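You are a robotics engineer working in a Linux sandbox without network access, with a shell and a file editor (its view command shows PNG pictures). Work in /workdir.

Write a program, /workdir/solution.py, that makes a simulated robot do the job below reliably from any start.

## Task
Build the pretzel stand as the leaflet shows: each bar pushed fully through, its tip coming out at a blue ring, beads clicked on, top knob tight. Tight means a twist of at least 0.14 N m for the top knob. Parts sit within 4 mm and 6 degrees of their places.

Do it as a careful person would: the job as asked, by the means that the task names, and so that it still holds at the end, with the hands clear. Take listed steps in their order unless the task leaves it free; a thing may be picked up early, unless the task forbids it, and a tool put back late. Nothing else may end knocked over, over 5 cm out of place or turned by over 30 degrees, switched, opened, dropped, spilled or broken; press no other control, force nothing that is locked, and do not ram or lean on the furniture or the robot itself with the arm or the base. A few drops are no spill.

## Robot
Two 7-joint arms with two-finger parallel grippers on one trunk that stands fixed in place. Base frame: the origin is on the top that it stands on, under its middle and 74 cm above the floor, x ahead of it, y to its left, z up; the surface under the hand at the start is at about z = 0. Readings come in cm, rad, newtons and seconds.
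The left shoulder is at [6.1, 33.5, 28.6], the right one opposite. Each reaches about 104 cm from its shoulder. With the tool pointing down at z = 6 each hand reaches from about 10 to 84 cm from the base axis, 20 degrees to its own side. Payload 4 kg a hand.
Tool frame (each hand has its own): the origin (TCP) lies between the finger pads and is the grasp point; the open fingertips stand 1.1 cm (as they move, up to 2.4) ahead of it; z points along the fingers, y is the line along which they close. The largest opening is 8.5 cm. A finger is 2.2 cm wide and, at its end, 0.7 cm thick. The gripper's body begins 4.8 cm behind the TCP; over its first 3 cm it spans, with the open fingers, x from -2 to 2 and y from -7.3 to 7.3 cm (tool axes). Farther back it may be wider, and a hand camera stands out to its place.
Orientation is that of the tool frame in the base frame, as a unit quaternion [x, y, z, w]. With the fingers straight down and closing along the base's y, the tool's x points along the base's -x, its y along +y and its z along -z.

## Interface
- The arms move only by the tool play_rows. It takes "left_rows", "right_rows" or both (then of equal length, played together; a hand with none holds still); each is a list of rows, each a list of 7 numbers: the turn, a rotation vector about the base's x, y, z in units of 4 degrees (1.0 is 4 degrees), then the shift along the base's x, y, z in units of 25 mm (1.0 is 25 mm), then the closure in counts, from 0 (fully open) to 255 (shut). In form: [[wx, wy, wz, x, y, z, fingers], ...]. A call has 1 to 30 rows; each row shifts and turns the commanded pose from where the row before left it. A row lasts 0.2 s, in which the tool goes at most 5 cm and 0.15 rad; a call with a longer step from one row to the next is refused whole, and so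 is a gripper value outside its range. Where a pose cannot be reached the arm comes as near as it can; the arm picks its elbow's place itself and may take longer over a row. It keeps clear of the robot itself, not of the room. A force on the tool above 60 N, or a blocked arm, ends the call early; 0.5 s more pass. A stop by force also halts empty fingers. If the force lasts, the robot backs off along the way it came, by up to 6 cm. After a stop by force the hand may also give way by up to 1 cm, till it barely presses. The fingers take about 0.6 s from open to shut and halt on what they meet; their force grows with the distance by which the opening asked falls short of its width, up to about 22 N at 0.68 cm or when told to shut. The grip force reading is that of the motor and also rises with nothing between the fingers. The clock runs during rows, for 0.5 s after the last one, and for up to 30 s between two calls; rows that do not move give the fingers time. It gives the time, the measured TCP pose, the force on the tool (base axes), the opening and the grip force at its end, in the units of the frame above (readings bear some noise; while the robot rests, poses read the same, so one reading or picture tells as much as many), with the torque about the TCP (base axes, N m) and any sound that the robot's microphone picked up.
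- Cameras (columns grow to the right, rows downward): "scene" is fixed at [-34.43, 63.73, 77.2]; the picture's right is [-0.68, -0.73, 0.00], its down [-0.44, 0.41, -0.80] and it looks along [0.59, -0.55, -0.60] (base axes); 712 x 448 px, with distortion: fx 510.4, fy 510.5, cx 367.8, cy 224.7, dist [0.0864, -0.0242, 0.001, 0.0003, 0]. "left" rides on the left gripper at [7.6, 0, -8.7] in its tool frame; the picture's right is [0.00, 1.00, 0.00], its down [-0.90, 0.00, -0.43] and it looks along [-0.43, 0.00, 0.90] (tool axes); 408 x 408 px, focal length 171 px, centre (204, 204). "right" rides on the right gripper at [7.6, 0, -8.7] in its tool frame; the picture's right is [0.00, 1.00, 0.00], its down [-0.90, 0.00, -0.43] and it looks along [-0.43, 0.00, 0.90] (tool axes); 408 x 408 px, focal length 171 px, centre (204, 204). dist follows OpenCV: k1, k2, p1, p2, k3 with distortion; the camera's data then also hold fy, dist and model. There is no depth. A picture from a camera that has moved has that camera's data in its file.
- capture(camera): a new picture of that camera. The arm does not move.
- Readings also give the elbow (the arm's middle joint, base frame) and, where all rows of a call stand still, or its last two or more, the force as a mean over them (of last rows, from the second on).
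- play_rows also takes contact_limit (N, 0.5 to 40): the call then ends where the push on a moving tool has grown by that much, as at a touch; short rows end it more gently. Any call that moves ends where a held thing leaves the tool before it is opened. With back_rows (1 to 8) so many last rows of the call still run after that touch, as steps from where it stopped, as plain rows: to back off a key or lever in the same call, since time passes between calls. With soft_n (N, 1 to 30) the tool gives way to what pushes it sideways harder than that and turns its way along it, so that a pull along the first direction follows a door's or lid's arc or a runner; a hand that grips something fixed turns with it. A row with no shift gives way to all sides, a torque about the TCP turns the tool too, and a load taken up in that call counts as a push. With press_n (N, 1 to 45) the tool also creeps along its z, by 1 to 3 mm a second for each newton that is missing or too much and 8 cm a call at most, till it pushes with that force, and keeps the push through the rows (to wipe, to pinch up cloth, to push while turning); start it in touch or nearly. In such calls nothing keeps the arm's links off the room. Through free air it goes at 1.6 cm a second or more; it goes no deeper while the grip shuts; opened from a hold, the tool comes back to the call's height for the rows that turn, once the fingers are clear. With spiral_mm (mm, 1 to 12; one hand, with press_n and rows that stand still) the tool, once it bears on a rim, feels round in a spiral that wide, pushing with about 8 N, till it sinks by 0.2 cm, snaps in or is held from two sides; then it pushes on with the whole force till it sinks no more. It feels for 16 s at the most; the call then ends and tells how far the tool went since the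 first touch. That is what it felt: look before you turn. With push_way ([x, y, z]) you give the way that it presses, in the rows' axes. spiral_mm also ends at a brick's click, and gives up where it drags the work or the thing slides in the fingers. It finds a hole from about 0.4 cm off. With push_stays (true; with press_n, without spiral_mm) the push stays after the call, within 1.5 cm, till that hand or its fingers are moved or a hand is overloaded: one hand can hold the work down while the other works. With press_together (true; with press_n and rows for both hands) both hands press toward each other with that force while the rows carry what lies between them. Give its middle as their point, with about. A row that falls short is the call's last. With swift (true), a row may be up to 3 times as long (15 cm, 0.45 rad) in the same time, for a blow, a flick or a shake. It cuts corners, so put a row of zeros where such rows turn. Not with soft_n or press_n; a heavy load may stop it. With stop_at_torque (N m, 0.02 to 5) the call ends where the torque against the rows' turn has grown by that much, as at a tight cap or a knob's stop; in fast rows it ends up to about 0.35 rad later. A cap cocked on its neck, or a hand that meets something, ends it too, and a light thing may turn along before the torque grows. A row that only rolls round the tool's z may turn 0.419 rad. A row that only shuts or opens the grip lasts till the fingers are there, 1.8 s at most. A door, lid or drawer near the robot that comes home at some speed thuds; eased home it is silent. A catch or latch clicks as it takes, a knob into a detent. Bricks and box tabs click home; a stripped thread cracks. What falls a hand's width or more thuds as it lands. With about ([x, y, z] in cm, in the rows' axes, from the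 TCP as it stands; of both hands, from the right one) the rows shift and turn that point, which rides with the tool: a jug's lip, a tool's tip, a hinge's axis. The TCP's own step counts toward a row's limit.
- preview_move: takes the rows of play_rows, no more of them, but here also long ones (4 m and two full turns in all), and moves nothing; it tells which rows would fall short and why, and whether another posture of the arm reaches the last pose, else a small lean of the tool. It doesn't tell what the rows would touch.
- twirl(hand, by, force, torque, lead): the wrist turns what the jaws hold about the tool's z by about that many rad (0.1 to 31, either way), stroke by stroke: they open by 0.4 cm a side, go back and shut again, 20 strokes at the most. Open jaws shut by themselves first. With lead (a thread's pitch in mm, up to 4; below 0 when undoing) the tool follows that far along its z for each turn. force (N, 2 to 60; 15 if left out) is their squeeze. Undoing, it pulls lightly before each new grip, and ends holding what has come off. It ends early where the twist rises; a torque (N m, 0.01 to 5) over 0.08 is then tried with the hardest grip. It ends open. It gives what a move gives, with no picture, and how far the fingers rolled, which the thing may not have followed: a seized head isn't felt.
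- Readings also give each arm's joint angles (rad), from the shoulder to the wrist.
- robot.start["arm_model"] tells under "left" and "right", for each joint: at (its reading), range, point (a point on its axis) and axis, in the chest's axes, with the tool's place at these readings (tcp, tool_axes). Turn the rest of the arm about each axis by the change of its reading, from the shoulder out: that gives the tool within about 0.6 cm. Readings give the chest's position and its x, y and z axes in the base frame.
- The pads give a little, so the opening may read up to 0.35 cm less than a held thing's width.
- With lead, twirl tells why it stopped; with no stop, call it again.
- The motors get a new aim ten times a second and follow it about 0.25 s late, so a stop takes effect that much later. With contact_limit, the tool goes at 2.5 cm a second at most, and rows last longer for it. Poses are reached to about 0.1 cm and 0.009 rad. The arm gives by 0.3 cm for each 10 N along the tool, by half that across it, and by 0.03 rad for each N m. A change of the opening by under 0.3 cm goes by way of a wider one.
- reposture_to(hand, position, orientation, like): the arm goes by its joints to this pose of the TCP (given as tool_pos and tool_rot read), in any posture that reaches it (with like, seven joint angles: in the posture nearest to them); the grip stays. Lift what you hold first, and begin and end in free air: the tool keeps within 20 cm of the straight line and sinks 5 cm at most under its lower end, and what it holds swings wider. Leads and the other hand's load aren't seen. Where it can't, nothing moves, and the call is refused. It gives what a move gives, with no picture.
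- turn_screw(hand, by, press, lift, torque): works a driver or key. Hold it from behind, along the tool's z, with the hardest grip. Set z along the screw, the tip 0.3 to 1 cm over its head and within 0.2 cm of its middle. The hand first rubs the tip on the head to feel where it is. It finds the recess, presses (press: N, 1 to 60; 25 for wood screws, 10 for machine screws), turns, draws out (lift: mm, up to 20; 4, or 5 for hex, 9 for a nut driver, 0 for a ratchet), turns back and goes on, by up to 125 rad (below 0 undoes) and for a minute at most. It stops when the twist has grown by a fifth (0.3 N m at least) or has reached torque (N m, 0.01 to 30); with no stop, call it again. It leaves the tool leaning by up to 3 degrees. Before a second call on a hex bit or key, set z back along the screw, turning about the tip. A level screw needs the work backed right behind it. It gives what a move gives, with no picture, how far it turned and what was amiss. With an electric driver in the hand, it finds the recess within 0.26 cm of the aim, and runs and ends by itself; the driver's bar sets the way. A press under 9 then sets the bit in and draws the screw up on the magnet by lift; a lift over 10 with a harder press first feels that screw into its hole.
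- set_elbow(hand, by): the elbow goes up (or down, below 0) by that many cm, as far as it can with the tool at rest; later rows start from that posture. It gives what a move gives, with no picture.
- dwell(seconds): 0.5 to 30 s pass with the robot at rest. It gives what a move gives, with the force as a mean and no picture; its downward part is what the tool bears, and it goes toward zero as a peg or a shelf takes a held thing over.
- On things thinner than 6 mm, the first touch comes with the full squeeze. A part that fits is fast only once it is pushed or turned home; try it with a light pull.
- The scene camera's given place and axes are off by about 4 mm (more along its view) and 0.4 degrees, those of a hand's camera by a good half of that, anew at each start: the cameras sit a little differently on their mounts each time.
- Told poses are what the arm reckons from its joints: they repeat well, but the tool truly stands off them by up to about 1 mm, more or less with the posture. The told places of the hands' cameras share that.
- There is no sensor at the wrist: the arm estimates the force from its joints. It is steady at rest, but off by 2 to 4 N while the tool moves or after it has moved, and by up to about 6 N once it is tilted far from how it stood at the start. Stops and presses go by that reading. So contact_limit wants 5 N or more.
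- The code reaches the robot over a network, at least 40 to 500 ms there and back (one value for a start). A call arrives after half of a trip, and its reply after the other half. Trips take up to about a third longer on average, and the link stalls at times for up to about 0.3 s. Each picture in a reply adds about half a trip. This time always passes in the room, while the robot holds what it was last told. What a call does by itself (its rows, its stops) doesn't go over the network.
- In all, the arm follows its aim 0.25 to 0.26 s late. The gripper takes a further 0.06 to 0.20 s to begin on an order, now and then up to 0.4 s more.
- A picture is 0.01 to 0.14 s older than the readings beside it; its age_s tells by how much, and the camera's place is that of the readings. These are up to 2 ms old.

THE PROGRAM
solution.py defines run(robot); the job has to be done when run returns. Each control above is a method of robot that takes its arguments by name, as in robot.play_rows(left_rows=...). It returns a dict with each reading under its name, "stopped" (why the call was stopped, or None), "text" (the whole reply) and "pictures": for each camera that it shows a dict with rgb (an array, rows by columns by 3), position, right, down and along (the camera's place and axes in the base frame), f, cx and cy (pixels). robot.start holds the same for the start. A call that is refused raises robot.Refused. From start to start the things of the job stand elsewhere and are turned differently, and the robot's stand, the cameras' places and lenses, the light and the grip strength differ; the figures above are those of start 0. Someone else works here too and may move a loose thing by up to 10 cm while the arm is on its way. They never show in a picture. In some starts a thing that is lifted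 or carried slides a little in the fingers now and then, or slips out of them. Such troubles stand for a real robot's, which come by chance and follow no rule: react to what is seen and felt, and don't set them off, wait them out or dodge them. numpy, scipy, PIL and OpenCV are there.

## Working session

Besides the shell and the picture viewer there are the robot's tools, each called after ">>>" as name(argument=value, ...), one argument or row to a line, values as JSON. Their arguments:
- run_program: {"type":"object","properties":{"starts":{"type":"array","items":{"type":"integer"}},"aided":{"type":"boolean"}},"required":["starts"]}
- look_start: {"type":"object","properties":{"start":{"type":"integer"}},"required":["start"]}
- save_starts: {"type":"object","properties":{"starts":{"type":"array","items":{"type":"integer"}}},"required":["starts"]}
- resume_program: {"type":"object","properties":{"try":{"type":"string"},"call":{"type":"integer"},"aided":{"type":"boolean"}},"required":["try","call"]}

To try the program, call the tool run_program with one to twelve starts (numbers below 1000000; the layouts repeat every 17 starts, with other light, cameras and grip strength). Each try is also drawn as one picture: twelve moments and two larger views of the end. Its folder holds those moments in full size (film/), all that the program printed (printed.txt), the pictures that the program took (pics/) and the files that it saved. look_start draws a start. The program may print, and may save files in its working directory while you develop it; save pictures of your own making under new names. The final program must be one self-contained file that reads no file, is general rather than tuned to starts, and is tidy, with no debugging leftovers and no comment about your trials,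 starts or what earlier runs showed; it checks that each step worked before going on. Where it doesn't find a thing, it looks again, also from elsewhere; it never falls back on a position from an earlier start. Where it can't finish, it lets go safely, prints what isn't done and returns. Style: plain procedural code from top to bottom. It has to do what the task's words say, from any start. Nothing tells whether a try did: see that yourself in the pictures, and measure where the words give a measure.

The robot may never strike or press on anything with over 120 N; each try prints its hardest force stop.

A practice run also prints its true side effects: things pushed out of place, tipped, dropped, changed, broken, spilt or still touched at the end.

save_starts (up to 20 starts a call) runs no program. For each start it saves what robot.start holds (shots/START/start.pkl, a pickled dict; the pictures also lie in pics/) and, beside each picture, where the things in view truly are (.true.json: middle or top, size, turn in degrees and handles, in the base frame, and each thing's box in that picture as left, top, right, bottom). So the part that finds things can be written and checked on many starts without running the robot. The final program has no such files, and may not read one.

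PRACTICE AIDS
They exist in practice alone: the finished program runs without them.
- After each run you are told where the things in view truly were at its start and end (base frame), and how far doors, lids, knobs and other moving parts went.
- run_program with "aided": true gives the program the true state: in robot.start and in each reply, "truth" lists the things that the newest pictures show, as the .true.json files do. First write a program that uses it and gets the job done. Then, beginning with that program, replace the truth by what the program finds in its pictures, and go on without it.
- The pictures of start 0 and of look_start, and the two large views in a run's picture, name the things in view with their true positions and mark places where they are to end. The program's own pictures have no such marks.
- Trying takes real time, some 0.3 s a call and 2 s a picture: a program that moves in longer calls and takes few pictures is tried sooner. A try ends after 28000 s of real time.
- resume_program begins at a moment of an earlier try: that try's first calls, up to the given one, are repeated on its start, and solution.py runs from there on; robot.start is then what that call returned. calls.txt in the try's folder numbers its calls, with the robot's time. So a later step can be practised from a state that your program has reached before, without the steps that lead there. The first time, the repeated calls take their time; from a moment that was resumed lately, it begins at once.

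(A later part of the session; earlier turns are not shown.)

```bash
cd /workdir && ls runs/024_start0; tail -40 runs/024_start0/log.txt | cut -c1-400; tail -30 runs/024_start0/solution.py; tail -5 runs/024_start0/calls.txt | cut -c1-200
```

```text
calls.log
calls.txt
film
film.png
k0_0.png
k1_0.png
k1_1.png
log.txt
pics
printed.txt
solution.py
state0210.pkl
state0222.pkl
t0.png
t1.png
t2.png
t3.png
v0184.pkl
v0206.pkl
v0207.pkl
v0209.pkl
v0212.pkl
v0215.pkl
v0218.pkl
v0221.pkl
214   ! twirl right {'fingers rolled': 12.008, 'strokes': 5}
214  r [35.72, 0.08, 31.31] F [0.4, -1.4, 1.1] T [0.25, -0.08, 0.0] op 5.07
214  l [36.02, 11.09, 13.43] F [-2.4, 1.7, 1.7] T [0.32, -0.03, 0.76] op 2.24
214 t: 453.7
left_tool_pos: [36.02, 11.09, 13.43]
left_tool_rot: [-0.495, 0.505, -0.495, -0.505]
left_force: [-2.4, 1.7, 1.7]
left_mean force: [-2.22, 1.78, 1.41]
left_torque: [0.32, -0.03, 0.76]
left_opening: 2.24
left_grip_force: 21.5
left_joint angles: [-0.375, 1.203, -0.108, 2.171, 1.902, -1.4, 0.18
216 [{'name': 'top knob', 'centre': [35.7, 0.1, 30.0], 'size': [3.5, 3.5, 3.6], 'yaw': 50.0, 'tilt': 0, 'foot_top_z': [28.2, 31.8]}]
217   ! twirl right {'fingers rolled': 12.008, 'strokes': 5}
217  r [35.7, 0.09, 31.2] F [-2.0, 1.1, 1.2] T [-0.11, -0.36, 0.06] op 5.07
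217  l [36.02, 11.09, 13.43] F [-3.9, 1.0, 0.0] T [0.16, -0.01, 0.74] op 2.24
217 t: 513.6
left_tool_pos: [36.02, 11.09, 13.43]
left_tool_rot: [-0.495, 0.505, -0.495, -0.505]
left_force: [-3.9, 1.0, 0.0]
left_mean force: [-3.98, 0.96, -0.04]
left_torque: [0.16, -0.01, 0.74]
left_opening: 2.24
left_grip_force: 22.1
left_joint angles: [-0.377, 1.203, -0.108, 2.171, 1.902, -1.398, 0
219 [{'name': 'top knob', 'centre': [35.8, 0.0, 29.8], 'size': [3.5, 3.5, 3.6], 'yaw': 83.0, 'tilt': 0, 'foot_top_z': [28.0, 31.6]}]
220   ! twirl right {'stopped': 'the twist at the wrist rose to the torque asked for', 'fingers rolled': 1.658, 'strokes': 3}
220  r [35.71, 0.07, 31.15] F [-1.6, 1.0, 0.3] T [-0.07, -0.26, 0.06] op 5.04
220  l [36.01, 11.09, 13.43] F [-3.6, 2.0, 0.8] T [0.12, -0.05, 0.73] op 2.24
220 t: 539.6
left_tool_pos: [36.01, 11.09, 13.43]
left_tool_rot: [-0.494, 0.506, -0.494, -0.506]
left_force: [-3.6, 2.0, 0.8]
left_mean force: [-3.74, 1.61, 0.59]
left_torque: [0.12, -0.05, 0.73]
left_opening: 2.24
left_grip_force: 21.2
left_joint angles: [-0.375, 1.203, -0.108, 2.171, 1.902, -1.398, 0.
222 [{'name': 'top knob', 'centre': [35.4, 0.1, 29.8], 'size': [3.5, 3.5, 3.6], 'yaw': -18.0, 'tilt': 0, 'foot_top_z': [28.0, 31.6]}]
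222 STATE 

STATE=(173,'eJzNnXdcU8v29qNiQ7Efe1dEpdhRNDqDqKEIeqzHipQoIAJS7P2ox4Idexd77xWd2Hs79t5RD/aG3Tcwa03MCrnX3733j5d7P8bzzWTtZz2z9uyV2TEMs5keeFaT/jM4oXK8TUB0r5iE9L+F67vHpv8tc0BsQpeEyjpm+OvrrgpL5unY1R8zK8a2nqQT9wNPrqh5p6WOffjUxW/Sxtw6drI6d1vztp6RZN97Nkv2NzqeJdbjYs9KBn181uiAiB76tFBp0Qw5IptMqTJmso7DX/TpNNPMI1/+jrms4/AXvfWxbPGdXfXmttLouE2jl12P5Y79F2MNmnbF8nt+W6Tj8BcrY40qoyJDI2JRJS8qvdFxPkz+xVBl5fsDkzpX0cundesLDbjnaXz64BXbhlFLdRr4kU87uRif1a03Pj050fh8bx2vFWd8ceUP8uk6y7un/eg4m1c5LaiOe4wqvfP3lFHy6cZBMiavcaJhlPH1Ou4+/adXN2tdK+1HxyspjfIo8LQxTumdrXTc/n36i3S8ekC6WmOSNgH9QmMwR5Rs+ot49VMSzNC/4bWhgTt07GVSpsQIl83mObKrVWdX32f3XCdWFf7LMXNubx17nlYdE9/Kpx/0WPQpZ8/dOvZkclrVtNGJEwM3fz/cq4t8+vG5QSO33TyiEw/7hZcPyXlJJ44tmux8166EfPrhzS5BY/TTja/2+N55ynk/cuyqrvdTSno464T6CyrXx2eLCQ8N1qdnOVb+6OOzxAZFJVhxJ1OUNC8+Z2xkZLh/QD+9cgij6litVVWrt60ZoA4oZSBlOM786X+hMs54VoT2CEk/0UKyph/rSdjXMyX/sDdaU+PBiutLv+nEx9pLas3LI3Tsc1Lb0U1aMeNTbec2zH7MR8dSPfdt23zxoo5nHvSkdYN8ffUh2f//Pr9C8tEzy5DxmVVYngnGpzfJmTI/s1zGyVPC0HRf2rAyOl5t2E9Pu2WX56XBO9A4u+8PGk+xF+mnonzao62cdEPjtGcPTNLxht/Spx9OnbugqGF727TD6LhWnoHw9L3088j4dPNTxp/TOl45PXYhY3rFrJ5UzOykSi7doo//1fXGqSzbyVDc9YF5euL2qmm57t6+oGO3Wlcqsn/vMp14/L7DlnOD5Mog7mrO7yjyx30du3enQXDHkmt17JFz3xqTDmeVTz+K1ITcGL/W+KKB3hXcDM90LOnz2mtPGjWWTz9eMq/vnJ6/G180tX6Vo/1X6ETxn8pV/DEtNilsyGedaPcq24Sdu4+alOtDyv90NoVUlG48golqCGuhIZP8iz6kEj1/RH08A+Ag8ohI1fnD4NDSKxSE9Ofzx3gCBYXoY2IT4gtHxPWK6u/iHxQZrXfpFRceGxoQHR3QPyE+t3+0PigyIiY2Oi4oNmFaQnzW9JEJ8dkjguWQaQk+mlEJHpkCE/5KaJVQ2SeTT5ZRCSEt47MGx/aP0qe9JHP3egljx8hns8Rn0ib4+fl5/zD+pP/ho4lNCBzrUXRgofW6ewNGCnxMf0jQ8gTj0/HZg8IjY+Ki9T9dXX1+4Onv8yPOyCIDgtMXgqD4rGkHjkmIz9s6tFdUuN4voJc+JiogKE1LlVYyQs/QiOCE+CyBAdHGjGJCAqLSL60hofB8tqDI8Mg443M2fSMjjQOzG32J0EfHJIS0CGmVlm5IG0yW+2QZnRDSwTzJkC4ZpNhYkw3r9C7TkJ+NnVPPzgy8w2yXh2p3ftypnm82oebZnpNvsaBV65ffH3xM8cTFeap0n3udHQtZ79bg6HnFTzcY2n3BosvsFDwiPw7j8HXIgyEuHge5HehAXcizdy5Uq9Ly4VqaRw45XtDxgTK+oPGPSD1iGdEDusVpon+pHCdovhBX6Ik/oEMUIX6CbiHzmKKl4/NAHsh1ED8A8kAOugXmgfwM6Mc8kINuAf4r3gviNoHjIC8GOjaALuS24xY0d+s/JwnzQJ7bfL4U7wG+NCXxD4OPy4iek+D7GaKf1JvioJtFEH9ANytB/ATdZD7secb1b88zrn97nnH92/OM69+eZ1z/9jzj+rfnGde/Pc+4/u15xvVvzzOuf3uecf3b84zr355nXP/KH1L/yk9S//YcdJP6N403r397nnH92/OM69+eZ1z/9jzj+rfnGde/Pc+4/u15xvVvzzOuf3uecf3b84zr355nXP8W9aZ4xvVvzzOuf3t5NcvWPSAoNKJHgl9cIF5yQqJDYkJirV1eBsqLh7w0XrQ4eTyDm++sUPgiy/L0TMD6DxvUZDe/VLv0iZS/2YJlE3LEdhCKO47WL/TJfp7Vqp1j8LT9RxS/bfOjxYQPp9hNeEReB8bh65AvhLh4HOTZQQfqQj6x56ryDWb20ZrnYSxKOV7Q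8fNkfEHj15B6hBPRA7rFbaIfxgmaL8QVi4g/oEMUJH6CbiHzGK2l43NAHjT+XMiD6sE8kN8B/ZgHctAtwH/FV0NcbzgO8sKgQwe61Ph8PzqEv56chHkgz2o+X6aiB198SPxq4KMT0XMDfL9D9JN6Uxx0s7XEH9DNihE/M65/Byv172Cl/h2s1L+Dlfp3sFL/Dlbq38FK/TtYqX8HK/XvYKX+HazUv4OV+newUv8OVurfwUr9O1ipfwcr9e9gpf4drNS/g5X6d7BS/w5W6t/BSv07WKl/Byv172Cl/h2s1L+Dlfq3qDfFM65/Byv175B+8QgZ+n+9asifJ+SsKW0YOerTjddjH7Mx2hbO43YfYMjfPdXfaOmUzGx/ZP4W2vVvxet/OrEg/t0D5jR/1OWrq68rfj38zqk+H++ya/CI3AXG4euQ54K4eBzk40AH6kIuL/njtOZ5lDaMluOFxXgZX9D4VaQeoSV6QLe4TvQ3kOMEzRfiitzEH9AhphA/QbeA1kVLx0PeAvl7iJ8T8kAOugXmQfwXmAdy0C3Af8ULQNy3cBzk00DHn6AL+ZjHfT79cz0xCfNAPtZ8vhS3M59fxSuDj1qi5yr4fp3oJ/WmOOhmBYg/oJslED/N68b0k3H9azQZ179Gk3H9azQZ179Gk3H9azQZ179Gk3H941s+Wv8aTcb1bxyfYf1rNBnXv0aTcf1rNBnXv/KH1L/yk9Q//tD6N403r3+NJuP612gyrn/lP6l/jSbj+tdoMq5/jSbj+tdoMq5/jSbj+tdoMq5/jSbj+tdoMq5/i3pTPOP612gyrn+N5levGr7dMqnLRjmNZkb0IBvX06Ydlc9jDmZL9KhgGNO1eYxr62NsdKfjG9d1TGTIw+s/ef/46RH2m8fNY/2/bFa8j7dbXueFh1jioqQRtybuUbxs+JX3U8buZ/iIfCmMw9chx7h4HKUHdKAu5A93G9ZM79RTi3kgHyXHCzq+kIwvaPxFUo/oS/SAbkH1wzhB84W4ojDxB3SIycRP0C1kHgO1dPxYyIPGLwh5UD2YB/Jy5voVB90C/Fe8JMQNg+Mgnwo6/gJdyB3jz/GNI0cmYR5W5kvxouBLTxJ/AfjYl+gpA76XI/pJvSkOulkp4g/oZtOInwXdZ/Sfety0k7nnTIkKD+wqGLonlbZxdb7DgkqF27EzOxnyAfUcnpbveovNajY2uH6bY4ov3zr1RsWI66yaX4TT95XnFV/UMdfTcgMus4XwiLw6jMPXIZ8NcfE4Sg/oQF3IG30aG1ZuzHAt5oE8QI4XdPxMGV/Q+M5Sj1hJ9IBusYjoXyHHCZovxBVziD+gQ0QRP0G3kHlM0dLxPSAP5AMh/gzIAznoFpgH8sWgH/NADroF+K/4EojbD46DPBp06EEX8pvvz5Sp2XxOEuaBXG8+X4rPA1/6k/hO4ONKomcB+L6Y6Cf1pjjoZonEH9DNYomfJ2uvf9Wxg6ndqBaSf8zXNeUNt2tP8Jh+7zFbeTDPoyaagwz5i6HHx98eksx6jFi27fSSvxUfcLF41NVGD1mfZflLls9zQ/GN5ztcWFb3HsNH5P1gHL4OeQjExeMgXw06UBfy7a+czx+/MU6LeSBfLscLOr67jC9o/BipRwwkekC3oPpBt6D5QlwRSvwBHWIz8RN0C5nHHC0dvwbyQP4S4mMeyEG3wDyQbzLXrzjoFpgH8kiI+wyOg3wL6LgFupCPib3f+UrFpUmYB/JV5vOleBj48pzEjwYfBxI9G8D3TUQ/qTfFQTeLJP6AbraN+Fnj0eiXoU9eqPq3K9Gl5ST78gaHPrbZAlq+YG6x3eaOK32MIR81y/ZHqYnPWGD7Ow2SV1xRfGlw3WEvNj9lKV8an0l2vKf4mIqPHqZcf8T+gkfkz2Acvg55EMTF4yDXgg7UhfxNodJ/v8k1RYt5IK8rxws6PkDGFzT+U6lHLCd6QLcYQ/Qvk+MEzRfiimDiD+gQTYmfoFvIPBZr6fiGkAfy0RC/G+SBHHQLzAP5WNCPeSAH3QL8Vzwc4o6E4yDXgY5KoAt5zzLODZ5NWZWEeSBvYD5finc3n1/Fn4CPy4me0eD7WKKf1JvioJv1Iv6AbuZF/OzyeGi9mX+9VvU/sGPr5IKjyhmylp75uHON16z49Urt7nc6yZAvnJ3Q+HuNV0zf5UeM36XrisduLl9zZqXnzLZLto/tBzxQPPmdfUDoiSfsETwizwXj8HXIu0NcPA7y0qADdSFvv+dls2LtpmkxD+RF5XhBxwfL+ILGzyH1iD5ED+gWyUR/nBwnaL4QV/Qg/oAOUYX4CbqFzCNRS8eXgTxo/CDIAznoFpgH8segH/NADroF+K94FMRdAMdB7mjup+JZZvf4xz7TuiTMA3kp8/lSPBR8ofGzg499iJ4H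4Ptjop/Um+IQl/Um/mAdOBM/G9peSYxq+EbVf9p/2V4pa2iRs+K5HQ9es9G6ki229D3FkKfaPc6suf6KDXNY0H5Nyg3Fv15+tuV7mxdssF+nTj2aPFS8bVl2Y/rJp6w1PCIfAuPwdciHQ1w8DvKxoAN1IT/x4PbqjaUTtJgH8j/leEHHD5HxBY0/UOoR34ke0C3aEv3f5DhB84W4YgTxB3SIBOIn6BYyj6VaOn4c5EHjD4Y8kINugXkgbwf6MQ/koFuA/4qPh7gf4DjIZ5r7qfiGtn6anC7rkzAP5GPM50vxkeALjT8AfPxO9LQC39sR/aTeFIe4LJ74g3Uwm/hJ1/9azyckaKqUtVj/kdP1Hzld/5HT9R85Xf+R0/UfOV3/kdP1Hzld/5HT9R85Xf+R0/UfOV3/iT9q/Sd+qvUfOV3/6Xhc/2l8XP+R0/UfOV3/kdP1Hzld/5HT9R85Xf+R0/UfOV3/kdP1Hzld/63Um+J0/af17Ez8rEn6/8YdcrS1zV/GUJn0/8ih/2TYpyOHfphhX48c+jaG/TPy5zAOX4cc+2Y8DnLs/1EX8rfQ/2MeyLH/p+PhfYug8f+BPnIF0QO6xViiH/tUmi/253riD+gQzYifoFu8hf6fjsf+H/lfEB/fxyAH3QLzQD7O/P2L4qBb4PsY5L1I/4/c0/z9lOLY/2MeyBuYz5fiPUj/jxzet7AVRA++bxxH9JN6Uxz7/wjiD74P9CZ+niL7Pz/2LXxUzaa04Q68X8b38chh/4HhPg1y3DfpC+/jkW8i+z/I+5u/31cc903wOMhhH4ShLuQ7Yf8H80C+At7n0/GwbyVo/FjYRxhE9OC+ySaiH/cpaL4vyf4P8VNsIX6CbrET9n/o+LWQB/JXZP8HOegWmAfyzWT/B3lf8/0uxXHfBPdnkG81309TfCzs/2AeyFebz5fiPc339xSHfSs2iOjButlM9JN6Uxx0syjiD+4Dbid+FiX7/8mvx20I5KUMPWG/FPafGfIhsL+K+7jIV8N+bA3Yx0W+FPZvE+EReU0Yh69DPh/i4nGQh4EO1IXcHfb/MQ/ksP8s6Pi5sC9M4+M+8lqiB3SLpUT/GtinpvlCXLGA+AM6RCzxE3QLd9j/p+N7Qh7Ih5rfX1B8rfn9CMWXgX7MAznoFuC/aTzEHQTHQd4HdISBLuR3Yf8f80Aeaj5fii8CXwaT+C7g41qiZwn4vozoJ/WmOOhmy4k/oJv1I37S+78hgxs8uX+xpMX9X+T0/i9yev8XOb3/i5ze/0VO7/8qPeT+L3J6/xc5vf+LnN7/RU7v/xL9guqn93+JP+r+L/FT3f9FTu//0vF4/5fGx/u/VA/mgZze/0VO7/8ip/d/kdP7v8jp/V8r86U4vf+LnN7/RU7v/1qpN8Xp/V/k9P4vcvWxCX28TVRkjD6Df/tj42OT/nkJj2HbC8WnJAUzFhCV+Zbfj5diW5OYxKmzx4nJo26tqvrMnecPz1x7V3A4S+r7rnqPOeOYbfyYPo2N407uT7q0JCwTr2CztMrbHy9ZzZTKW0WUllWLmrOpcu9wdiTXjr17v1Tlmn/584qlf6w8a3BkXGCsUZnG9L/YhPisvQJig0ISQnzjs8UEBYQHRCdMM4r2yLFhcdLoN8X/YQmjjenE28To9REJPpXis/YNDY4NSdCx1PR/p7c+PntohH9IQESwVQN+5R8/eQw7cLXy6Acpyex79hJ7k050Yq3HHmLt2ySzd21bNEo9+IHVHTl537vkGKFLHRR012hF43L6sWXfBBvXn+TBoQsniTzbOhSt1yZZuCZHDVkTFCeSQ4dUvW2MV3aY7ZkhtXL/kkVxgSHB6lMw4fE2gfoAY1oRXRJMH40xwvA442Rn8KnKRerjMXk1mnsD0j5Eel8tj6fT/jXjqVciOjz5ecjI++zMvqoHQvruZcgXb73aumvve2xdwv3UPsmnFPev9qBXjP4OKzPZIzXm80XFBxUVTb23XGcD4RF5WRiHr0O+HuLicZCfBx2oC7lDtXd/hl0YqcU8kJ+S4wUdv1bGFzR+KalHBBA9oFvlgbybHCdovhBXbCD+gA5xi/gJuiGPBC0dfwHyQL4E4q+GPJCDbpUH8sGgH/NADrpx3hTfBXEXwXGQ3wUdvUGXGt/sxeEyDRcmYR7Iz5nPl+KbzOdX8RLgYwDR0x98H0z0k3pTHHSz3cQf0M3uEz+rdJ504H3lV6r+n/2+s/SolHvCfeLVrq82v2Q3PZxnL6t3nCGf221NavGbz9n6Q2Li9KSriifVjW//551/WPX+K7vte3dP8StuZYaPv57MLsMj8howDl+HfAPExeMgvwM6UBfy2+s7rGpzYYoW80B+XY4XdPw6GV/Q+C5Sj9hH9IBulQfyvXKcoPlCXLGR+AM6xFPi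J+iGPBZr6fi7kAfyeRB/LeSBHHSrPJBfBf2YB3LQjfOm+E6IOxuOgzwFdHDQhdx3dLbv35NWJ2Eeal7M50vxzeDLHBLfGXzcR/RcAt+vEv2k3hQH3WwX8Qd0s+fEz4PvKxuVv2b0QpPa6O9PNXu+ZvkjztdL2XFSPf/xXI1m/UNesYWXwhZOrXZD8S2FYiuvGPOcNS3VK/nWHtOnct0q+Y8/U+opqwePyJvBOHwd8kUQF4+DvBDoQF0qTkoeT/uZ07Q0j7xyvKDjF8j4gsb3kHrENqIHdAs3on+rHCdovhBXLCb+gA5RhvgJuoXMI1FLx/8GedD48yEP5KBbYB7I64N+zAM56Bbgv+KrIW4qHAd5edDxAXQhf9Kt8LMdgeuSMA/kBc3nS/Gl4AuN3xh83Eb0uILv9Yl+Um+KQ1y2hvgDullF4qeV9Z9ZWf+ZlfWfWVn/mZX1n1lZ/5mV9Z9ZWf+ZlfWfWVn/mZX1n1lZ/5mV9Z9ZWf+ZlfWfWVn/mZX1n1lZ/5mV9Z9ZWf+ZlfWfWVn/mZX1n1lZ/5mV9Z9ZWf+ZlfWfWVn/mZX1n9ab4lbWf2Zl/WfpsjubtgehL2ITP9XenLz/Nusedn/ErX47sV9lc5P5ELtPN9mp6PjLgzTHFI+OK3jKseB1lqrbnVI7/LziuxirccjpMtsJj8g/wjh8HfLTEBePgzwUdKAu5B22j2123Ge4FvNAHizHCzr+pIwvaPz3Uo+IIXpAt9hF9MM4QfOFuOIM8Qd0iBjiJ+gWMo8pWjo+DPJAPg/in4A8qB7MA/lu0I95IAfdAvxX/DLEnQPHQR4HOiaALuSjppx5uu717CTMA3mI+Xwpfs58fhV/Bz7GED07wPfdRD+pN8VBN7tC/AHdrA/xU22PBITM+lc7I0WTpj/smHpH/NE3wKPZzhSR2jjvhEtPxohM9xrvXXHPnc+6dSdH7pxtWe6mR25s1I5ntltjTjX58VJ8O3G6zIlNZQ2l2mdrm7ozhZ2t/jHw3oc7okivovkqrugjWpU+m+1I6K/tjIQsJHsiIYtDEtO2QObMTvt5KrdAQlb4OIes1PFMaV+Z9PuzkFX/Ki39jT8/ZxrygH0fbNDsKXtF7O3YYVHlmcli0WjN5hnf7rJhg1qkfsl7V7Rsd23CibUpwjB6QCH9yj+ZJjZo/dnG00WWS5eyv1r2QDRxXfTuhe9ltn7+jPN/rUoWk6Ou/32p9jeLtjKjtOIC4+Kz9oqMi5DfgBWkNjGsTkhno/IevYMKffjxkuUtN2JN84AuwsbzVu0r/YLZycVNt7/9tlXkCipss390F7Z0aenqL43jTnZc3mqndy9xNrX1g2VzD4klR2bm7dgzWBzfW794uTa9WP5Lw3I9M45L/z61Wgd/SbnFhJhtzPxL+bZ3nRZ8Nh7u0t1Bc/Me9mZ22nMTZ7QIEG5bj/XZt3C1eJkUNKrtN29x7v357e+M4+712rPxUJYwIdM7xP7s+HpJGe8A9r5MwX3ds4ex6f7u+14Zx91pMWFmRIELvyg/5Eaa+dliQ0IjesT8/NVBabtK3SMjY9N3lSr/u39xpTH9i6uiGo10sJhFSbv7ntlbvlAxvsE2ofiiA6aWOfjH4bcNdxTlnU45eTVZ/VbxJ/mSroeWKspX2lV9ldTYVEuxmR23lPMswoPtPR6M8cqijvPFJfD3GLfCfNv6nXUqHciueJFn5ew+vy3EGxS9NqC6xrTDVups6zZXBxTk3yeWc6j5Ka/iQ/Q7Xm04n58PhkfkOA5fh1wLcfE4yHeAjs+gC7kedGMeyDHPp5A38i7gC/qEfBf4yMFX5H/0XX7wt1N7tHQeNsvxwp2M7yDjCxo/UeoRVE+Q1G+g+sF3wxeSbz3pj6Eo8eer9NNA/QTfDUOI/zDOQOcLfDfQ+QXfDTtJPYBuQ3dSP1BvhlWk3sAXg57UJ/huSCL1DL4b5DycVG/pwHcD1L+g8bvCPCAH3w2LYR6Qx4F+nAfk4LsB5wE5+G7AeaB+foZ5QD4U/Md5QG4zSY4rDq9DDr4bcB6Qg+8GnAfk4aA7GvJAvgbyxHlA3gN8CQKfkK8wr2fFh19LapXv2sUknAfkU2Ge6PjO5ueX4ovMz0eTHqibGKJ/K9TZF5KvK9RlUeLPD6jjksRPXHeGEv/Bd47zgJysb4rjurOL1AP4znuR+sH1di2pN/Cdh5D6xHVkNann9G+lKFSKm//3bTEp+fj3xa9KcruECQ2HnE5myIP6Vd8ZOaokf77slW/gpg+Kz/Cp2+7ZhRK80rWouJz3NRz5TZuHg0/fKs7bTC5Q7oB7NsUXbh//qfeyYvxe7f0Rc8NyKZ5p5cW7N5yL8rzTbPq8cMinOI8u6bJqQGG+/dk5/e7oAopv9R1/wXZyIb4FHpHjOHwd8nwQ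F4+D/CHoWAC6kLcF3ZgHcsxzJuSN/BX4gj4hLwo+TgRfkZc8dqPB7ZwGLc4D8rxyvJoH5CkyvqDxK0g9BqqntdRvoPrvy3wNC0m+dtIfQxbizzbpp8Gd+Am+G7YS/8F3A52vzDKugc4v+G54ROoBdBvakfqBejM4kHoDXwyfSH2C74YSpJ7Bd4Och3NaUv+G3DAPNP5rmAfk4LuhPMwD8lugvxXMA6l/A9S/4uC7AecBOfhuwHlQ8wL+4zwg3w3jGsLrVF1BXKh/xcF3A84D8i6g+zrkgbwy5InzgPwL+BIIPqm8zOtZ8Sprj3c4nedqEs6DqvNpcp7o+Jfm55fi5czPR8X/gLq5QfTfhTpbSPLNDXWZhfizA+qYET83Q91vI/6D73w3mS+yvik+H87DZFIP4DvvSuoH19sqpN7Ad/6N1CeuI9lIPctP3pvW//SdgUn/CNsOKSPdN5fi/n+1t83T/TFDXtLvr1yNm5TiBq27ratXquIp3WtmLjGxJM908Olv31tl4siPfs48ZMKUEtyhRoMcay5nUzxknq19jt+Lc/89kwflLJ9b8UHPGlVbfLYozz5gxpusCfkUjy7hfiJP/iJ8Yb261x1eFFA8l9fRN/OL/cZt4RE5jsPXIc8BcfE4yANARw/Qhbwy6MY8kGOezyBv5AfBF/QJeRj4iL4ivxFuSHCKM2hxHpAHyvGCjt8n4wsa/8eBdD0GqqeS1G+g+rvJfA0hJN+s0h/DEOLPAumnIYb4Cb4bchH/wXcDna/BMq6Bzi/4bggk9QC6DVVI/UC9GTKTegNfDKdIfYKPhghSz+C7Qc7DOS0d3xXmgcY/BPOAHHw3fId5QH4M9NvDPJD6N0D9Kw6+G3AekIPvhvkwD8hzg/84D8gTYVwkvA45+G6A+lccfDfgPCCvDroPQx7Is0jfDTgPyM+ALyXAJ+RtzetZcc/EsncObLiahPOAXGt+vih+wPz8UvzbAbPzUXFHqJsjRH9XqLMQkq8N1OUQ4s8iqOPexM+cUPe5if/gO08k80XWN8W7w3kYROoBfOc1SP3gemtz0LzewHd+jtQnriN/kHqWq35ptf7LWyPvxMUCCcdtbpTiT4v2aOk0+jFD/ig5tVVEeCm+KlfiTqfQVMW/nujg7rutJP+t6ZOTh8MyceTRwayAfkcJfnqfxyCbD9kUv7wp5IBDXHF+ZfTo4BWeuRUfu2PwkQ2vi3LtiIKjj67Op/jpw0HBO6sX4Z/G73xTIUdBxfN5FhmW4PobzwuPyHEcvg45xsXjIL8OOi6BLuRnQDfmgRzz/AZ5I18LvqBPyN+BjxfAV+S6wg/OHhxvwC9oU/yZHK/mAflKGV/Q+AWkHgPVc0rqN1D9V2W+hssk3/rSH8N44s9H6afhDPETfDfkI/6D7wY6X+NkXAOdX/DdcIPUA+g2nCX1A/VmKEzqDXwxbCf1Cb4bPpJ6Bt8Nch7OaUn9G57APND462AekIPvhvwwD8hjQP9JmAdS/waof8XBdwPOg6pD8DMV5gF5fvAf50H5A+NOwOtI/Rug/hUH3w04D0on6I6CPJAXgTxxHpDvAF8egk/I75jXs+Khiy/uWHb+ahLOA/KjME90/Brz80vxfObno+LnoW56E/2Xoc4uk3zdoC7HE38+Qx2fIn7mgbrPT/wH3/lXMl9kfVP8IpyHN0k9gO/8CqkfXG+LknoD3/kuUp+4jjwg9ZzBF7XF2wQHRPfM8NOoNnDrwKOb/DrTVwIfl6ZdvhMNgnBGOLMyntHxUpelgrTf82A8flFNhj94j0pv/X7Or31wOGhXi+48dUFSJhlWbZe19myydtMndw6cVXBv/mljjoVJ+PyPkUUWTfm81codHfzkSg6e8fPmaaTd8cGbhs2KdIk931TdNPTtlumnGQtP/7D4r93+8cmBU2iQx/oozB/xh3I3TjizMp6R8cxKfMItxtP4hLv9+jfT0pRxOl8JeS82kwU3P7TizMp4IhX/2yI+M3+dxXgan5k//vrXKpp/Ga/cW6e3Gd14lgVHB+2/+DeL/rxpoEfqOmVs6l+/D7Lbe555nLQ5djNor+KTO90+se75WfZqY92mA9oeVnxSoR8DKjqcZBPhEflrGIevQ94E4uJxkPcBHagL+aWLQ6KOOsdpzfNw41FyvKDjG8v4gsZ/LvWIqUQP6BaTiP4pcpyg+UJc0Yz4AzrECOIn6BYyj1FaOr4v5EHju0MeyEG3wDyUTtCPeSAH3QL8V7wFxH0Px0E+EnRkBl3IGdtXec2hSUmYB/JY8/lS3BN8+UDiPwMfpxI9E8D3KUQ/qTfFQTdrSfwB3Ww08ZPWf/rvcEu2rH/ktP6R0/pHTusfOa1/5LT+kdP6R07rHzmtf+S0/pHT+kdO6x85rX/ij6p/4qeqf+S0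/ul4rH8aH+sfOa1/pZPUP3Ja/8hp/SOn9Y+c1j9yWv/Iaf0jp/WPnNa/lXpTnNY/clr/yDO6arzL6KpRVl01smg08lr0Xp016f9drBJHzs7Z3fzWdw8LKl6pZ/VCJt5md4cdd16dYHHtypSoamPiN3PHiI4TL7D3W862qPiPveIulUXUvQdXmfunUbnKHDXxOUM+fBrb5BbrMevLpeh5Ju7b4/2mxY3vsqfdbw052POnOMsDNmfzuMcWl9j55aXrT3HSH+9BHpbjuz3U2eQ7XtEifpHZ5YdrE0x8PuiZ3cOm6oQgE68G+kW2Ae/u1qtokW+u5tU33vjNxNuBP+NX3X146UsF03HBz/mPriWcTTHxyFnHz38InQZnjYl7yPGCjm8l4wsa/7rUI6ge8F/sI/rBf0HzbS79EdQfZ+mn8Cd+gv/Civ+Czhf4L+j8gv+C1kN10E/rB/wXtN66gT+0PluBn1jPv/YOhPZ+skczO9V2/9tTTf6YOmS5OefAkcvfMXKWjY3P2ffQCBOXv2PkDls954hH/y4mLn/nQzI7vPFZzNOyJi5/x8Uz5vfqx8WQs5UUl78r4jXz+PNc3WLhJi5/l8Yb5tyryaKTn+0Vl7+z4h1b2uCvXdeHmrh8E/dOnWp0fOdD/ZrZD6toEf/C1D3+tbOauBPo2Tuo2rHkaRUUvw36N+fVOM6sbuKYb/0WBeML3ymv+CLwp53eLWn0EhMvCH72jfkwpsFgE5e/Y2S5tnf692eZuPwdI2cFHS9/x8gdQePL3zGSLKge8F9Q/eC/oPnK39XxRlB/5O/qeCeon+C/OtWI/4LOlw/Ep/ML/gtaD3dAP60f8F/QelsL/qwi9VkM/MR6/sVTDc+PYfhocapl+F7oX55qcqpNqeQPsily4PN+Zuf/fsTEUBOvvO5sk9+XnGc/tpdxTWhj4rvqr3p2ePY1Flmhzu9/1jTxpOgfgzZ432VOqWdTV9uY+CvXVgXrVH7ALnvpq505ZbL8feSXAA+vRyx0cKVxBSaY+LlXbas9mZXM4vN3zpGiM/H0L3izfWxxquH42BeJqYV2VrSIP3PEtbjn0Sb+GvRU3T7nXI1aJo76L+aonqPtF1NJYr5Tbp5YP+i0iVcFfzJ53T3ec42JlwA/3y6yHdx7holrZn8fXT5sNtxvM/FCcryg4x1kfEHjb5d6BNUD+gXVD/4Lmu9b6Y+YQfwBPwX1E/y3ONVwPJ2vdxCfzi/4L2g97AX9tH7Af0HrrTr4Q+uzFPiJ9SxPtbDGmTSa/6gf3KaF66Xc2yjmwttC34JcXj9duD/0ObOBy+utC78HfRFyeX125rWgj0Iur+fOfCH2XcDl9d+Zt4Q+DbnsF5x5DejrkMv+wpnPhz4QuXTIcrzsB50s4st+x4kvIXpkf+TEaxP9sh90sshX9l9OPID4I/s1Rx5E/JT9nSPf9iOXX5HY3cp/2Q86cmfoW+h4HfQ5c0j8S9AXzSF6qkAfhXwf6J8OfRdyzNcL+jTk6E9V6OuQ+4OfM6EPRI7+O5LxOF/eJD7O7yyiB+vBkejH+rlC8sV6a0v8wfrUEj+xnn/tIrURdndMe3z/cT+4E3aVP8KHFarx1Ceyb0Eur5/V+Czoc5DLfrAarw59EXJ5fa7Gr0EfhVxez114Vei7MgOX138X+J1hbxSX/YIzbwZ9HXLZXzjzAdAHIseppuNl/+JkEV/2O04WemR/5Ai/88ykX/ZTjhb5yv6rKp9D/JH9WlX4nXkmP2V/V5VHJbS7dShklfJfNglVeSHoW+j4xdDn0Pi1oS+ierCPovqx7/qediviR6rKF/pkxdEf7OuQo5+DoA9Ejv57k/E4XzQ+zq8L0YP1cJ/ox/pxJflivW0m/qyC+rQnfmI9/+KpBvOj3oL95/3gTjLVLjwr9C3I5fXThZeHPge5vN668C3QFyGX12cXvgv6KOTyeu7Cn0PfhVxe/535G+jTkMt+wZmfhr4OuewvnHl2sz7QdKrR8bJ/cbKIL/tBJ/6C6JH9kZOFftlPOVrkK/svR16R+CP7NUeel/gp+ztHbujAu/ZdtoksdY68LPQtdLwz9Dk0fhL0RVSPgD6K6n8LfRfN9wP0achngD8XoK+jftqZ9YEm/+l4nK9UEh/n9x3Rg/VgIPqxfgTJF+vNlfiD9VmF+In1DP1g9/+0H3wvIjdM7Drswgr5j2Fz18L9FFELrqM17KbVKWpr4n5w3a2/ZpLdb5lN/Bpcpz9fe+xQ4H1NxfG6vvjrgVGTHpj4TOgDap36FuZ2xsR9oG+I2xIh7m0zcSfoM9JlzTXxWdCXpBszzHJ89TcVMo8Jtow/vvkUXtrbxHG/7HStzNOP1PgpDuj3z9JwQFTJmhb5ZqtU9OpzWxNvCf4caRP15p9vNRR3Bz/P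vgk/8fi9iUcdaZ2Ss+E8eXfgrYm3gD6Sjv8D+k4a/xb0qagH+9Ia0NeifuS4H4r5IveDvhn9QV4N+mz0E/k86T9D/5FXh/E4X8hbQHycX+SLQA/WA3J8X0Hr5w7kS+utO/hD67Mr+In1/KubFvK3ni9W/7LsP98fZPK3Ga5O8kz7AqejtTjynHAdbXJkZIPA/Sa+BK67bX0fLE5ab+LYlwT98WFX7GQTvwXXdYePQ8O29jBx7EuWuD+Zm9vVxH2hb5jhWv6c/ltNxb2gz/h7/sHOz4WJD/p5f2qY5XiXQG1iAV7TIn7Y8VvV5mQ2cWfQ03VfkeC3x2sojn3VtezDpvvMMnHMd/6KnM3GR5r4UvBnzeaSXT1+N3Hcn0pyG3hofiMTP/05sW79MTuT0r6N4fd6Jp4Z+kg6fib0nTQ+9qlUD/a1VD/2wTRfL+ibQ4k/2GdTPwf8vD/7k/+wn8jofGFfPpPML+4XLyb1gPuztH5qQr603laCP7Q+cX8W6/lXt+LhVMNP4/wX+4PqVJNTbZJWBK6jozcMcD9a+6dTBK67w27kLeFd1cT3wnV655Q5K92L/cThuj7jy+OBbTObOO4HpSzdXKRHssly7Eu2NSrYdOwREz8PfcaRHC4j3yeaeK6f+5JhluPrp54faNvZMr7P/me7+7iZ+BvQ81sn3yezipk46g+zKTpy9TdTSWK+nhH69vuSTdwF/an46uG2SyZeDvwc0HLUvnonTbxp+lcsbYGlzsTzQB9Jx1eAvpPG3wx9KtWzB/paqv8l9ME0X+ybqT9noc+mfub8uS8fZjmezhfsPzI6v7hfTOsB92dp/WyDfGm9OaE/pD6hnhnWM/SD4/7r/UH5pSm56/Iq5vspcP2sy73M91/geluX7tfA9dmV7k/B9dyV7k/B9d+V7h9Bv+BK95ugv3Cl+1Mwc5bjZf9iGV/2O650fwr6I1deleiX/ZSrRb6y/3LlPsQf2a/V4XWJn7K/q8OH1HJ4VEJsVP7LfrAO72C+n6jGdzHff1Tx75jvVyo9ZH9W6Sf7syrfFub7p8qf6ub7rcpPsj+r/Cf7s2q+yP6sml+yP6vqoQ7Rj/VD9mdVvfUk/mB9hhA/sZ7/j/uDZp/p++/2B4VcJOvyvOb7KdAP1uVLzfdfoB+sS/droB+sS/enoB+sS/enoB+sy/3M94+gH3Sl+03QD7rS/SmBU03Hy/7F1SK+7Add6f4U9IN1+D2iX/ZTdSzylf1XHb6c+CP7tTq8DPFT9nd1+MOOq4+dWbZf+S+bhDr8q/n+rBo/3Xz/UcV3Md+vVHrI/qzST/ZDVb6e5vunIhT8Ifutyk+yP6v8p+Nxvsj+rJgJ80v1LIZ6uEn0Y/2Q/VlVb8uJP1ifdub7s6qe/4/7g+q+8X+/PwhTXZeXMt9PgX6wLncx33+BfrAu3a+BfrAu3Z+CfrAu3Z+CftCVfzTfP4J+0JXuN0E/6Er3p9RU0/Gyf7GML/sdV7o/Bf2gq4V+2U/VschX9l91eHXqT3q/Voc7ED9lf1eH8+Vi8ZiO+8hSV4fnMN9PVOPLme8/qvgbzfcrlR6yv6n0k/1Zle8r8/1T5Q/Zb1V+kv1Z5T8dj/P1msTH+SX7s6oedhP9WD9kf1bVW1XqD9RnfuIn1jP0g+vT+0Hr/6wiLLtxwFiPYbqgMYdsh09mbYpOLH/z+0vhf23fCI9lvUXOYRr/Kf+488lDTnV9+f0ls4v3vtt/2GQ2MvZFvbDx7swucUamx5u2spFzIvRXxjQSbqXtl+xa11ssCHdsmPZFXw+KzK2y+Ifpa4Ey/vk337zWNv3nuPpHFGUzpX31Wg75WutfvZb2DWBlJrwsb3s6mb0ee7vScrffReVFK8pdi0kWYx6E543PacsDDk+dO6CiCws7N/vU1x8vxdc95bPrunVmmnOd/hjrO0m0KtR863Xj+NIBrQsfv9lOaCd4dch+OllE7U6+vXi56WuW/lVexpUrzPRvPkJ6hUSERP7r7y3D15dOLvD88LuXovjxl55HT65mw961y7T2WiN1VOACx106kHPdalGf49GtyPrF2TD9KxbF4avvtv38j1j+m4R891c40285/hMSy4RyfNDevRX9v0/IeC0wXhBeqoSO/W8Tqm01ofQZYv/7hOb6FTb+P0Ul9Nosoe3GhHb8SkKWguSnRRinAvBv6Z9m6G5vsCYUvwLy1xPy0Rj1a/4v+gf+O/0dGlvVL/Orb1W/fLdg+dXdGeu3soBNr6P37dA6Wc2O4y99deSv/Yu3sF1u+Vr1ucwu5Q7umHnqA9HhgGeRUxuTheHY9gd959xhnx171q14OEV06zk6y9dTd0RgjiYtzvzWUmg2XrN3c54gJtxt5HB8xGVROVulJ8e2PGBFTlZbFzQ5WVS3G3oj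/60vv5S4cbK2/m/KTX5U39nqdKWXU3N3q9P1vyi3eJueEZGB9Fd9ZA2MjuwbkdG/rvTtZvpmxnLGJqHKB025PeeVhG3f9v42OuCruLWFOz0NOs8WDnvh2GrtGoZ8R5Mnu+YGnGNl39VYWLPiHsU3x+1Z4TPoNNOU71tq3paDild7c6V284LHmQs8Is8E4/B1yMtDXDwO8iWgA3Uh7/G63803E2O0mAfy+XK8oOPLyPiCxv9eLl2P2Er0gG6VB/Itcpyg+UJcUYH4AzrEOuIn6IY8/tTS8YmQB/KdEL805IEcdKs8kFcH/ZgHctCN86a4I8TdDsdBvsHcT8WLh23zDm83IQnzQL7YfL4UtwdfaPxvUjfbSvQ4g+/ViX5Sb4pDXOZM/ME62Ez8tNkyt9/yXcmq/tu47N/c+Nknkat14JJbXsls6fkfA27v2c+QR/i2vX7m+0M2a0vjzInB5xXvPN3drtaj+8wztmLW+vya4h8rba++Jf9dlgqPyL1gHL4OOcbF4yBfDjpQF/Jexw28Yf6xWswDeaIcL+j4mTK+oPGbSj2iC9EDulUeyGGcoPlCXDGb+AM6xDriJ+iGPGZr6fgVkAfySIg/A/KgejAP4r/KAznoxnlTfCHEDYfjIN8AOmxBF/ICMye/en5qSRLmYWW+FJ8DvvQi8T3Axy5Ezwfw/SPRT+pNcdDNFhJ/QDfbSPy0tevXxTfE1DGUz37lQvHo98Lv3rF3awu8ZoMXTHayczzJkN9s3qp04d9esdeNGgwNXXZd8bD377wnvXnGJmx48nBa+weKzy2yZk+VBU/YHHhEPhHG4euQv4G4eBzkw0AH6kLef7nHo+m1pmkxD+QD5XhBx7+S8QWNP17qEeFED+hWeSDvKccJmi/EFW+JP6BDjCd+gm7II1FLxw+HPJDfgvgvIQ/koFvlgXwe6Mc8kINunDfFv0LcG3AcNR50+IIu5Nv6P7rS7fTaJMwD+VDz+VL8vfn8Kj4OfAwnemaD7/OIflJvioNu9o34A7rZJOJn36frxq0v+sG0T36x7f6Vs14IQ5O3w76tec/q5/ojxL3ReYa84I0dG4uEvWP9h7hdiHx6V/EqJSs87eT/hgVnvV+v64Qnip9MCJyyn71kJ+AReXcYh69DjnHxOMi1oAN1Ibd70k233n+WFvNA7ibHCzq+n4wvaPxAqUdUJXpAt8qD5CtovhBXDCD+gA7hQfwE3ZDHSi0d3xDyQF4I4veFPJCDbpUH8tOgH/NADrpVHsiHQdz8cBzkTUGHAF3IbdeP2XZAtzkJ87AyX4oPBF8KkPjdwMeqRM9x8P000U/qTXHQzYYRf0A3a0b8dM7TZWXffJ9U/X+y2eSZ9/Id8Wx1pcbO0z+yP5osWlNl0gWG/Ev14K+2lVNZhSPjZr11eaB4jsI5MxW78o4dz+y6e9a1FMWfiUVryu56zVLgEfkJGIevQ14R4uJxkHcCHagL+RjXPhcOL5urxTyQt5fjBR1fXsYXNP4RqUfYEj2gW+WBPKccJ2i+EFflQfwUgcRP0A15rNHS8ZC3QP4V4peDPJCDbpUH8uegH/NADrpx3hR3hLif4TjIg0FHCuhC/mjlrK5tkrYmYR7IO5rPl+KVwBca/xD4aEv0/AO+Pyf6Sb0pDnGZI/EHdLPuxE/5DaWfLd6Cb9FtGlQj4RPrvK9ZjvwdL6rnF+j6BnoU/chiqkffe/fe9A3v1z2/NPfe8J71j653fvjnZ4oX6/by05eoN6woPCIfAOPwdchjIS4eB7k/6EBdyD/sq+A3/dA8Lc2jkxwv6PhoGV/Q+HFSj7hJ9IBuUYzovyHHCZovxBVxxB/QIXoQP0G3kHms1dLx3SAP5Ashfm/IAznoFpgH8V9gHshBtwD/FR8IcefBcZCHgI7NoAt5vbNzPkdO25aEeSDvaj5fivcBX+aT+LHg402ipwj4XozoJ/WmOOhmg4g/oJuFET9dyPr/Wp4X7DmcLx3gPEYO6w/D9Q05rIcM13XkuG7iI/KTMA5fhxzj4nGQ4/qPupCPhfUf80CO6z8dD9ctQeMfhXUkF9HzjKz/yHGdovni+mxP/AEdIoj4CbrFWFj/6fjOkAfybxAfr2PIQbfAPFQcc/2Kg251HUPuaH59VFxvfj1VPBnWf8zDynwp7mB+fVf8MPiYi+hJIeu/lXpTHK/rTsSfZ2T9R96P9P9TZV/E9kO/1AD6OOSFSP+PHPsxPfRxyKFvY9g/I+9B+n/k2DfjcZBDH6x0Ic8L/T/mgRzetwg6HnQLGj8I+khHogd0Yx+tOPapNF/szwcSf0CHaEL8BN0iL/T/dHwjyIPGx/cxyEG3wDyQnzF//6K4nvT/yLFvxv4ceVPz91OK54L+H/NArjWfL8UHmb+/UzwAfHQkevB94xmi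n9Sb4qCbDSf+4PtAHfEzF9n/KSffF6t9liHwPh457D8w3N9AjvsmuK+DfL75+3fFJ5u/31f8HcTF4yAfQfZ/kA+A/R/MA/kgsv+DHPaXBI0fD/sIEUQP7jvMJ/p7wT4FzRf3Z94Tf3AfZALxE3SLAbD/Q8f/CXkgvw3xcR8LOegWmAfyBaAf80A+0Xy/S/Fv5vtjik8y91PxHbD/g3kgH072f5Cnms+v4rBvpfJAjvuGC4h+Um+K477eD+IP1sEU4md2sv/fWu6LsjywXwr7zwx5b9hfxX1c5F1hP9YH9nGRf4b920/wiLw5jMPXIZ8LcfE4yFeBDtSl9MD+P+aBfBns89LxsC8vaHzcR+5G9IBu8Zno94d9apovxBVziT+gQ2wkfoJu0Rv2/+l4yFvQ+HCfRPFu5vcjBPFfYB7IQbcA/xVfDHHxPgPyTaDDDnQhLwT7/5gH8pXm86X4fPAlisTXgY/diB687/KZ6Cf1pjjoZkuIP6CbbSF+Wrn/y6zc/2VW7v8yK/d/mZX7v8zK/V9m5f4vs3L/l1m5/8us3P9lVu7/Miv3f5mV+7/Myv1fZuX+L7Ny/5dZuf/LrNz/ZVbu/zIr93+Zlfu/6r4puf/LrNz/ZVbu/zIr93+Zlfu/zMr9X2bl/i+zcv+X1pviVu7/Miv3f3/pl73+q4+AyI9wuHNzahqX/gmRLcxAX4fj5Ou//gcfAdHHZ48J0kfoo/snWAr3BeGNF+XUaAp9az6nmNaT9+qXuE6j/tUSfmwrB6+6Y/ibZ15evLO7gU0/WYO3S/8EYxH1POu93dvQ3pv72N46X+UAPl9BPd/GMWXJNL0Pr3/hU9C+nRjfUT0f+qjMl+4xzXmVeYU/tNqAr6+hnh+ysE3r+sN9eTF9rTGPl9Xga1Ybf6rWUc9P6zB2jd0kP57DpWXxQfPwdW7q+dQmc8WMJp6839WB8SsW4+tM+eX+cbZIWCsvHrJ4VmntrDoW+ZXbZRPVsJs3bx+2beO5iXUs8nONcTuWL8KHN6v1d2P9KIxvyq+5c0TZhwOb8zpfX1z8NLCORX4Bj5f02zHWl1c8nKvHxOg6Fvn1WXzl3LiZfrzQxMqfyociN+V3Pf7pw4K+nnxkvTY9/SLU5w/V8y+blW74uKMXj8nU+9v9YDeL/GwytZ6+O8SbB56YMKlvJzeL/Irt+ev5hD4+vNW01eVyt8L4pvxc4pKaBoxsznnno1sWebpZ5Nek2uv5taf68ur2D5vWYW4W+XV4av8h+yI/XuaF5urxOhjflF/Sxbq2U9p68kmznLzf129okd/5ieGBwUFefEiA182xNRpa5PfYc/Huur29eUTV7hGlKze0yO9r5ssFcg314V3ejtBsKY3xTfnl32vb83Z8c948aeFU3W8NLfKr1Jcd3DTHlzcYlVTxZq6GFvk1qBFbYtRKP17V79r2qMwY35TfwpKjq+Xp6sl9B40odOZPbpHf1su7/7rX04sfvju5S9Gh3CK/45Nf3tna35s3bLpweeAAbpHfbe+K9cb85cO3rlr3cm0cxjfl986mw+RO05tzpzxJ9VKjuEV+OcWEJy6Jvjwx+sRw93BukV/p/gd45k1+vMSVqyfG98D4pvyGB19sM767J2+99sWf5cIaW+Q3s3TOdV1jvfjJfN9O9dQ3tshv7dWGWWuO8OYecbkKb+/W2CK//VOju2Sd7MN3Xyvmr+mM8U35XW6+YtvV+c15zUaVV3q3b2yRX0q2m3Zr1/jyVUtcXye0amyRn2Z/vu5Dd/nxctmb1r/ji/FN+QWvLT8gR6Qn73Cz49vYlk0s8uvfvf3fNwZ58XM8VCt8mljkN7FsfNUN47y557K+o3Lqmljkt/S6YcSIWT7ckHP0mdaNMb4pv10J76+3Xd6c141IKLKgYROL/M74Va1VZasv3/D3km5P6jWxyO9BDv/xX/f78Up1N62qWRvjm/LTvYtaOKqvJ/fPfTTwmGszi/w6r1+W+scoL3456tKaAjWbWeTXO+R6C6dp3tzv0oN3nZ2bWeQ3unzelT8W+fDDbm8arqiM8U35zbvpobmwvjlvuEDz1+sKzSzy2zSj3x/Lk3z5tsx5zzUo08wivyMt123sf8KPO/UoVWx0cYxvyq+KVhzKPMyTB2tr/V2ilKdFfo0+vC15eYIXv7nIvUT3op4W+bXZWDlu1Vxv3iZry+CNBT0t8gsN63J60CoffjK067rPeTC+Kb8hFafat9zRnHucCf/QxNbTIr9pt48MrnDYl++uOZBNyuppkd/KWV8uffjbj9ecOXbMNQ3GN+WXe6TdP0PHePKw8IXukVm8LfIr16hx49YzvPj9c+vG7fruZZGf68c+cyot9eYd6iRdyPLZyyI/n81r3nza5MPPzz5R0u+9l0V+AeF3vU+L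5tzz+1X9rFdeFvn1qfRb4qLTvtwQ+Hj9/RQvi/zG3/X6EnPDj9c7+j7V6THGN+X34mSnvN8me/Koebk2HXjqY5GfzejJPc4t8OJPNMU/537kY5FfMX5YJK715t30lT3a3/WxyM/l86cifXf78CvHXeMX38D4pvw8trpEeR9rzv1cml5Kuexjkd8fEUHHSl325Uemti7t+rePRX4RlWeVff3AjzdKDegx7DTGN+WX1tvFZ4sOiAiO7JUQXygirldUfxf5ny7+UaFBPcP1CfH5/P17pHV7AbGR0f5Bxj8SpiWEOWXWaOIL+fsHhsZaPhtfkEQK6uFaOyE+a0sPnfFxWsKohPRPC8fbmb1aDYjPGhMbEKtPGxLmZjzOuHx57bbsPdut3d27Bd66N3h8sn98ltCIoIRx+VbF9GuSVGv4HyOKp9a/cX2Ce1y8bUhAjH9caERsrZoJPpr4HGl/1ffQRxv/Iy6+uJkscvAS/v5R/fv5x0XIvP1b6/XBrfW94/QRQfq0jBulZZybUO/yS/7J4id7X42xP7bs40elf0A9rva/+4B6vuwp/LtrfdcW8zWb/VYMmHMsbW58bKoY/xydEJjmWMiTkOSwfJk0mrA8xj/ibQIDomMS0n4jSljYiTR6Ke2Pu8Y/9PFZA/UBwelPhqWk0bfGP0K2huU0pqAPK2j8Myy/8Y84l/8HqMm/MA==')
def run(robot):
    load_state(robot,STATE); foot,post,knob=state.foot,state.post,state.knob
    bar=state.load['left']; h='right'; bead=state.load[h]
    play(h,[[0,0,0,0,-.5/2.5,0]]); rep(h); open_to(h,4); glide(h,tool(h)@shift(0,0,-6))
    open_to('left',3.5); glide('left',tool('left')@shift(0,0,-7))
    post.pose=frame([35.8,.15,3],Z,level(88.7)); foot.pose=post.pose.copy(); bar.pose=post.pose@entry(0); bead.pose=bar.pose@shift(0,0,11.5)
    park('left')
    G=lambda a:frame([0,0,.9],-Z,level(a))
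    o=go(h,[Record(cost=0,G=G(a),course=[knob.pose@G(a)@shift(0,0,-6),knob.pose@G(a)]) for a in range(0,360,30)],ignore=[knob],opening=5)
    open_to(h,5); refit(knob,[look(h)],[.5,.5,0,0,0,0],name='k0')
    glide(h,knob.pose@o.G@shift(0,0,-1.5)); settle(h,knob.pose@o.G); hold(h,knob)
    glide(h,shift(0,0,8)@tool(h))
    top=post.pose@shift(0,0,25+1.8)
    o=go(h,[Record(cost=0,a=a,course=[carry_to(h,top@turn(Z,a)@shift(0,0,d)) for d in (4,0)]) for a in range(0,360,30)],ignore=[post])
    Gb=lambda r:bar.pose@turn(Z,r)@shift(0,0,-9.4)
    p=go('left',[Record(cost=abs(r)/90,P=Gb(r),course=[Gb(r)@shift(0,0,-5),Gb(r)]) for r in (0,180)],ignore=[bar],opening=4)
    open_to('left',4); glide('left',p.P@shift(0,0,-1)); settle('left',p.P); shut('left'); rep('left')
    vs=[look(h),look('left')]
    refit(post,vs,[.3,.3,0,.3,.3,2],[foot,bar,bead,knob]); refit(knob,vs,[.2,.2,.2,0,0,0],[post,foot,bar,bead],name='k1'); log(knob.in_hand[:3,3]); regrip(h); log(knob.in_hand[:3,3])
    top=frame(apply(post.pose,[0,0,26.8]),Z,knob.pose[:3,0])
    settle(h,carry_to(h,top@shift(0,0,1.2))); look('left')
    rep(h); glide(h,carry_to(h,top),0.15,contact_limit=5); rep(h); show(knob)
    save_state()
    state.load[h]=None
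    for k in range(4):
        r=call('twirl',hand=h,by=12,force=20,torque=0.25,lead=1.0); rep(h); rep('left'); log(r['text'][:300]); draw(look('left'),[],f't{k}'); log(truths(call('capture',camera='scene'),'knob'))
        if r['stopped']: break
    save_state()
218 513.9 s capture
219 514.2 s capture
220 539.6 s twirl
221 539.8 s capture
222 540.2 s capture
```

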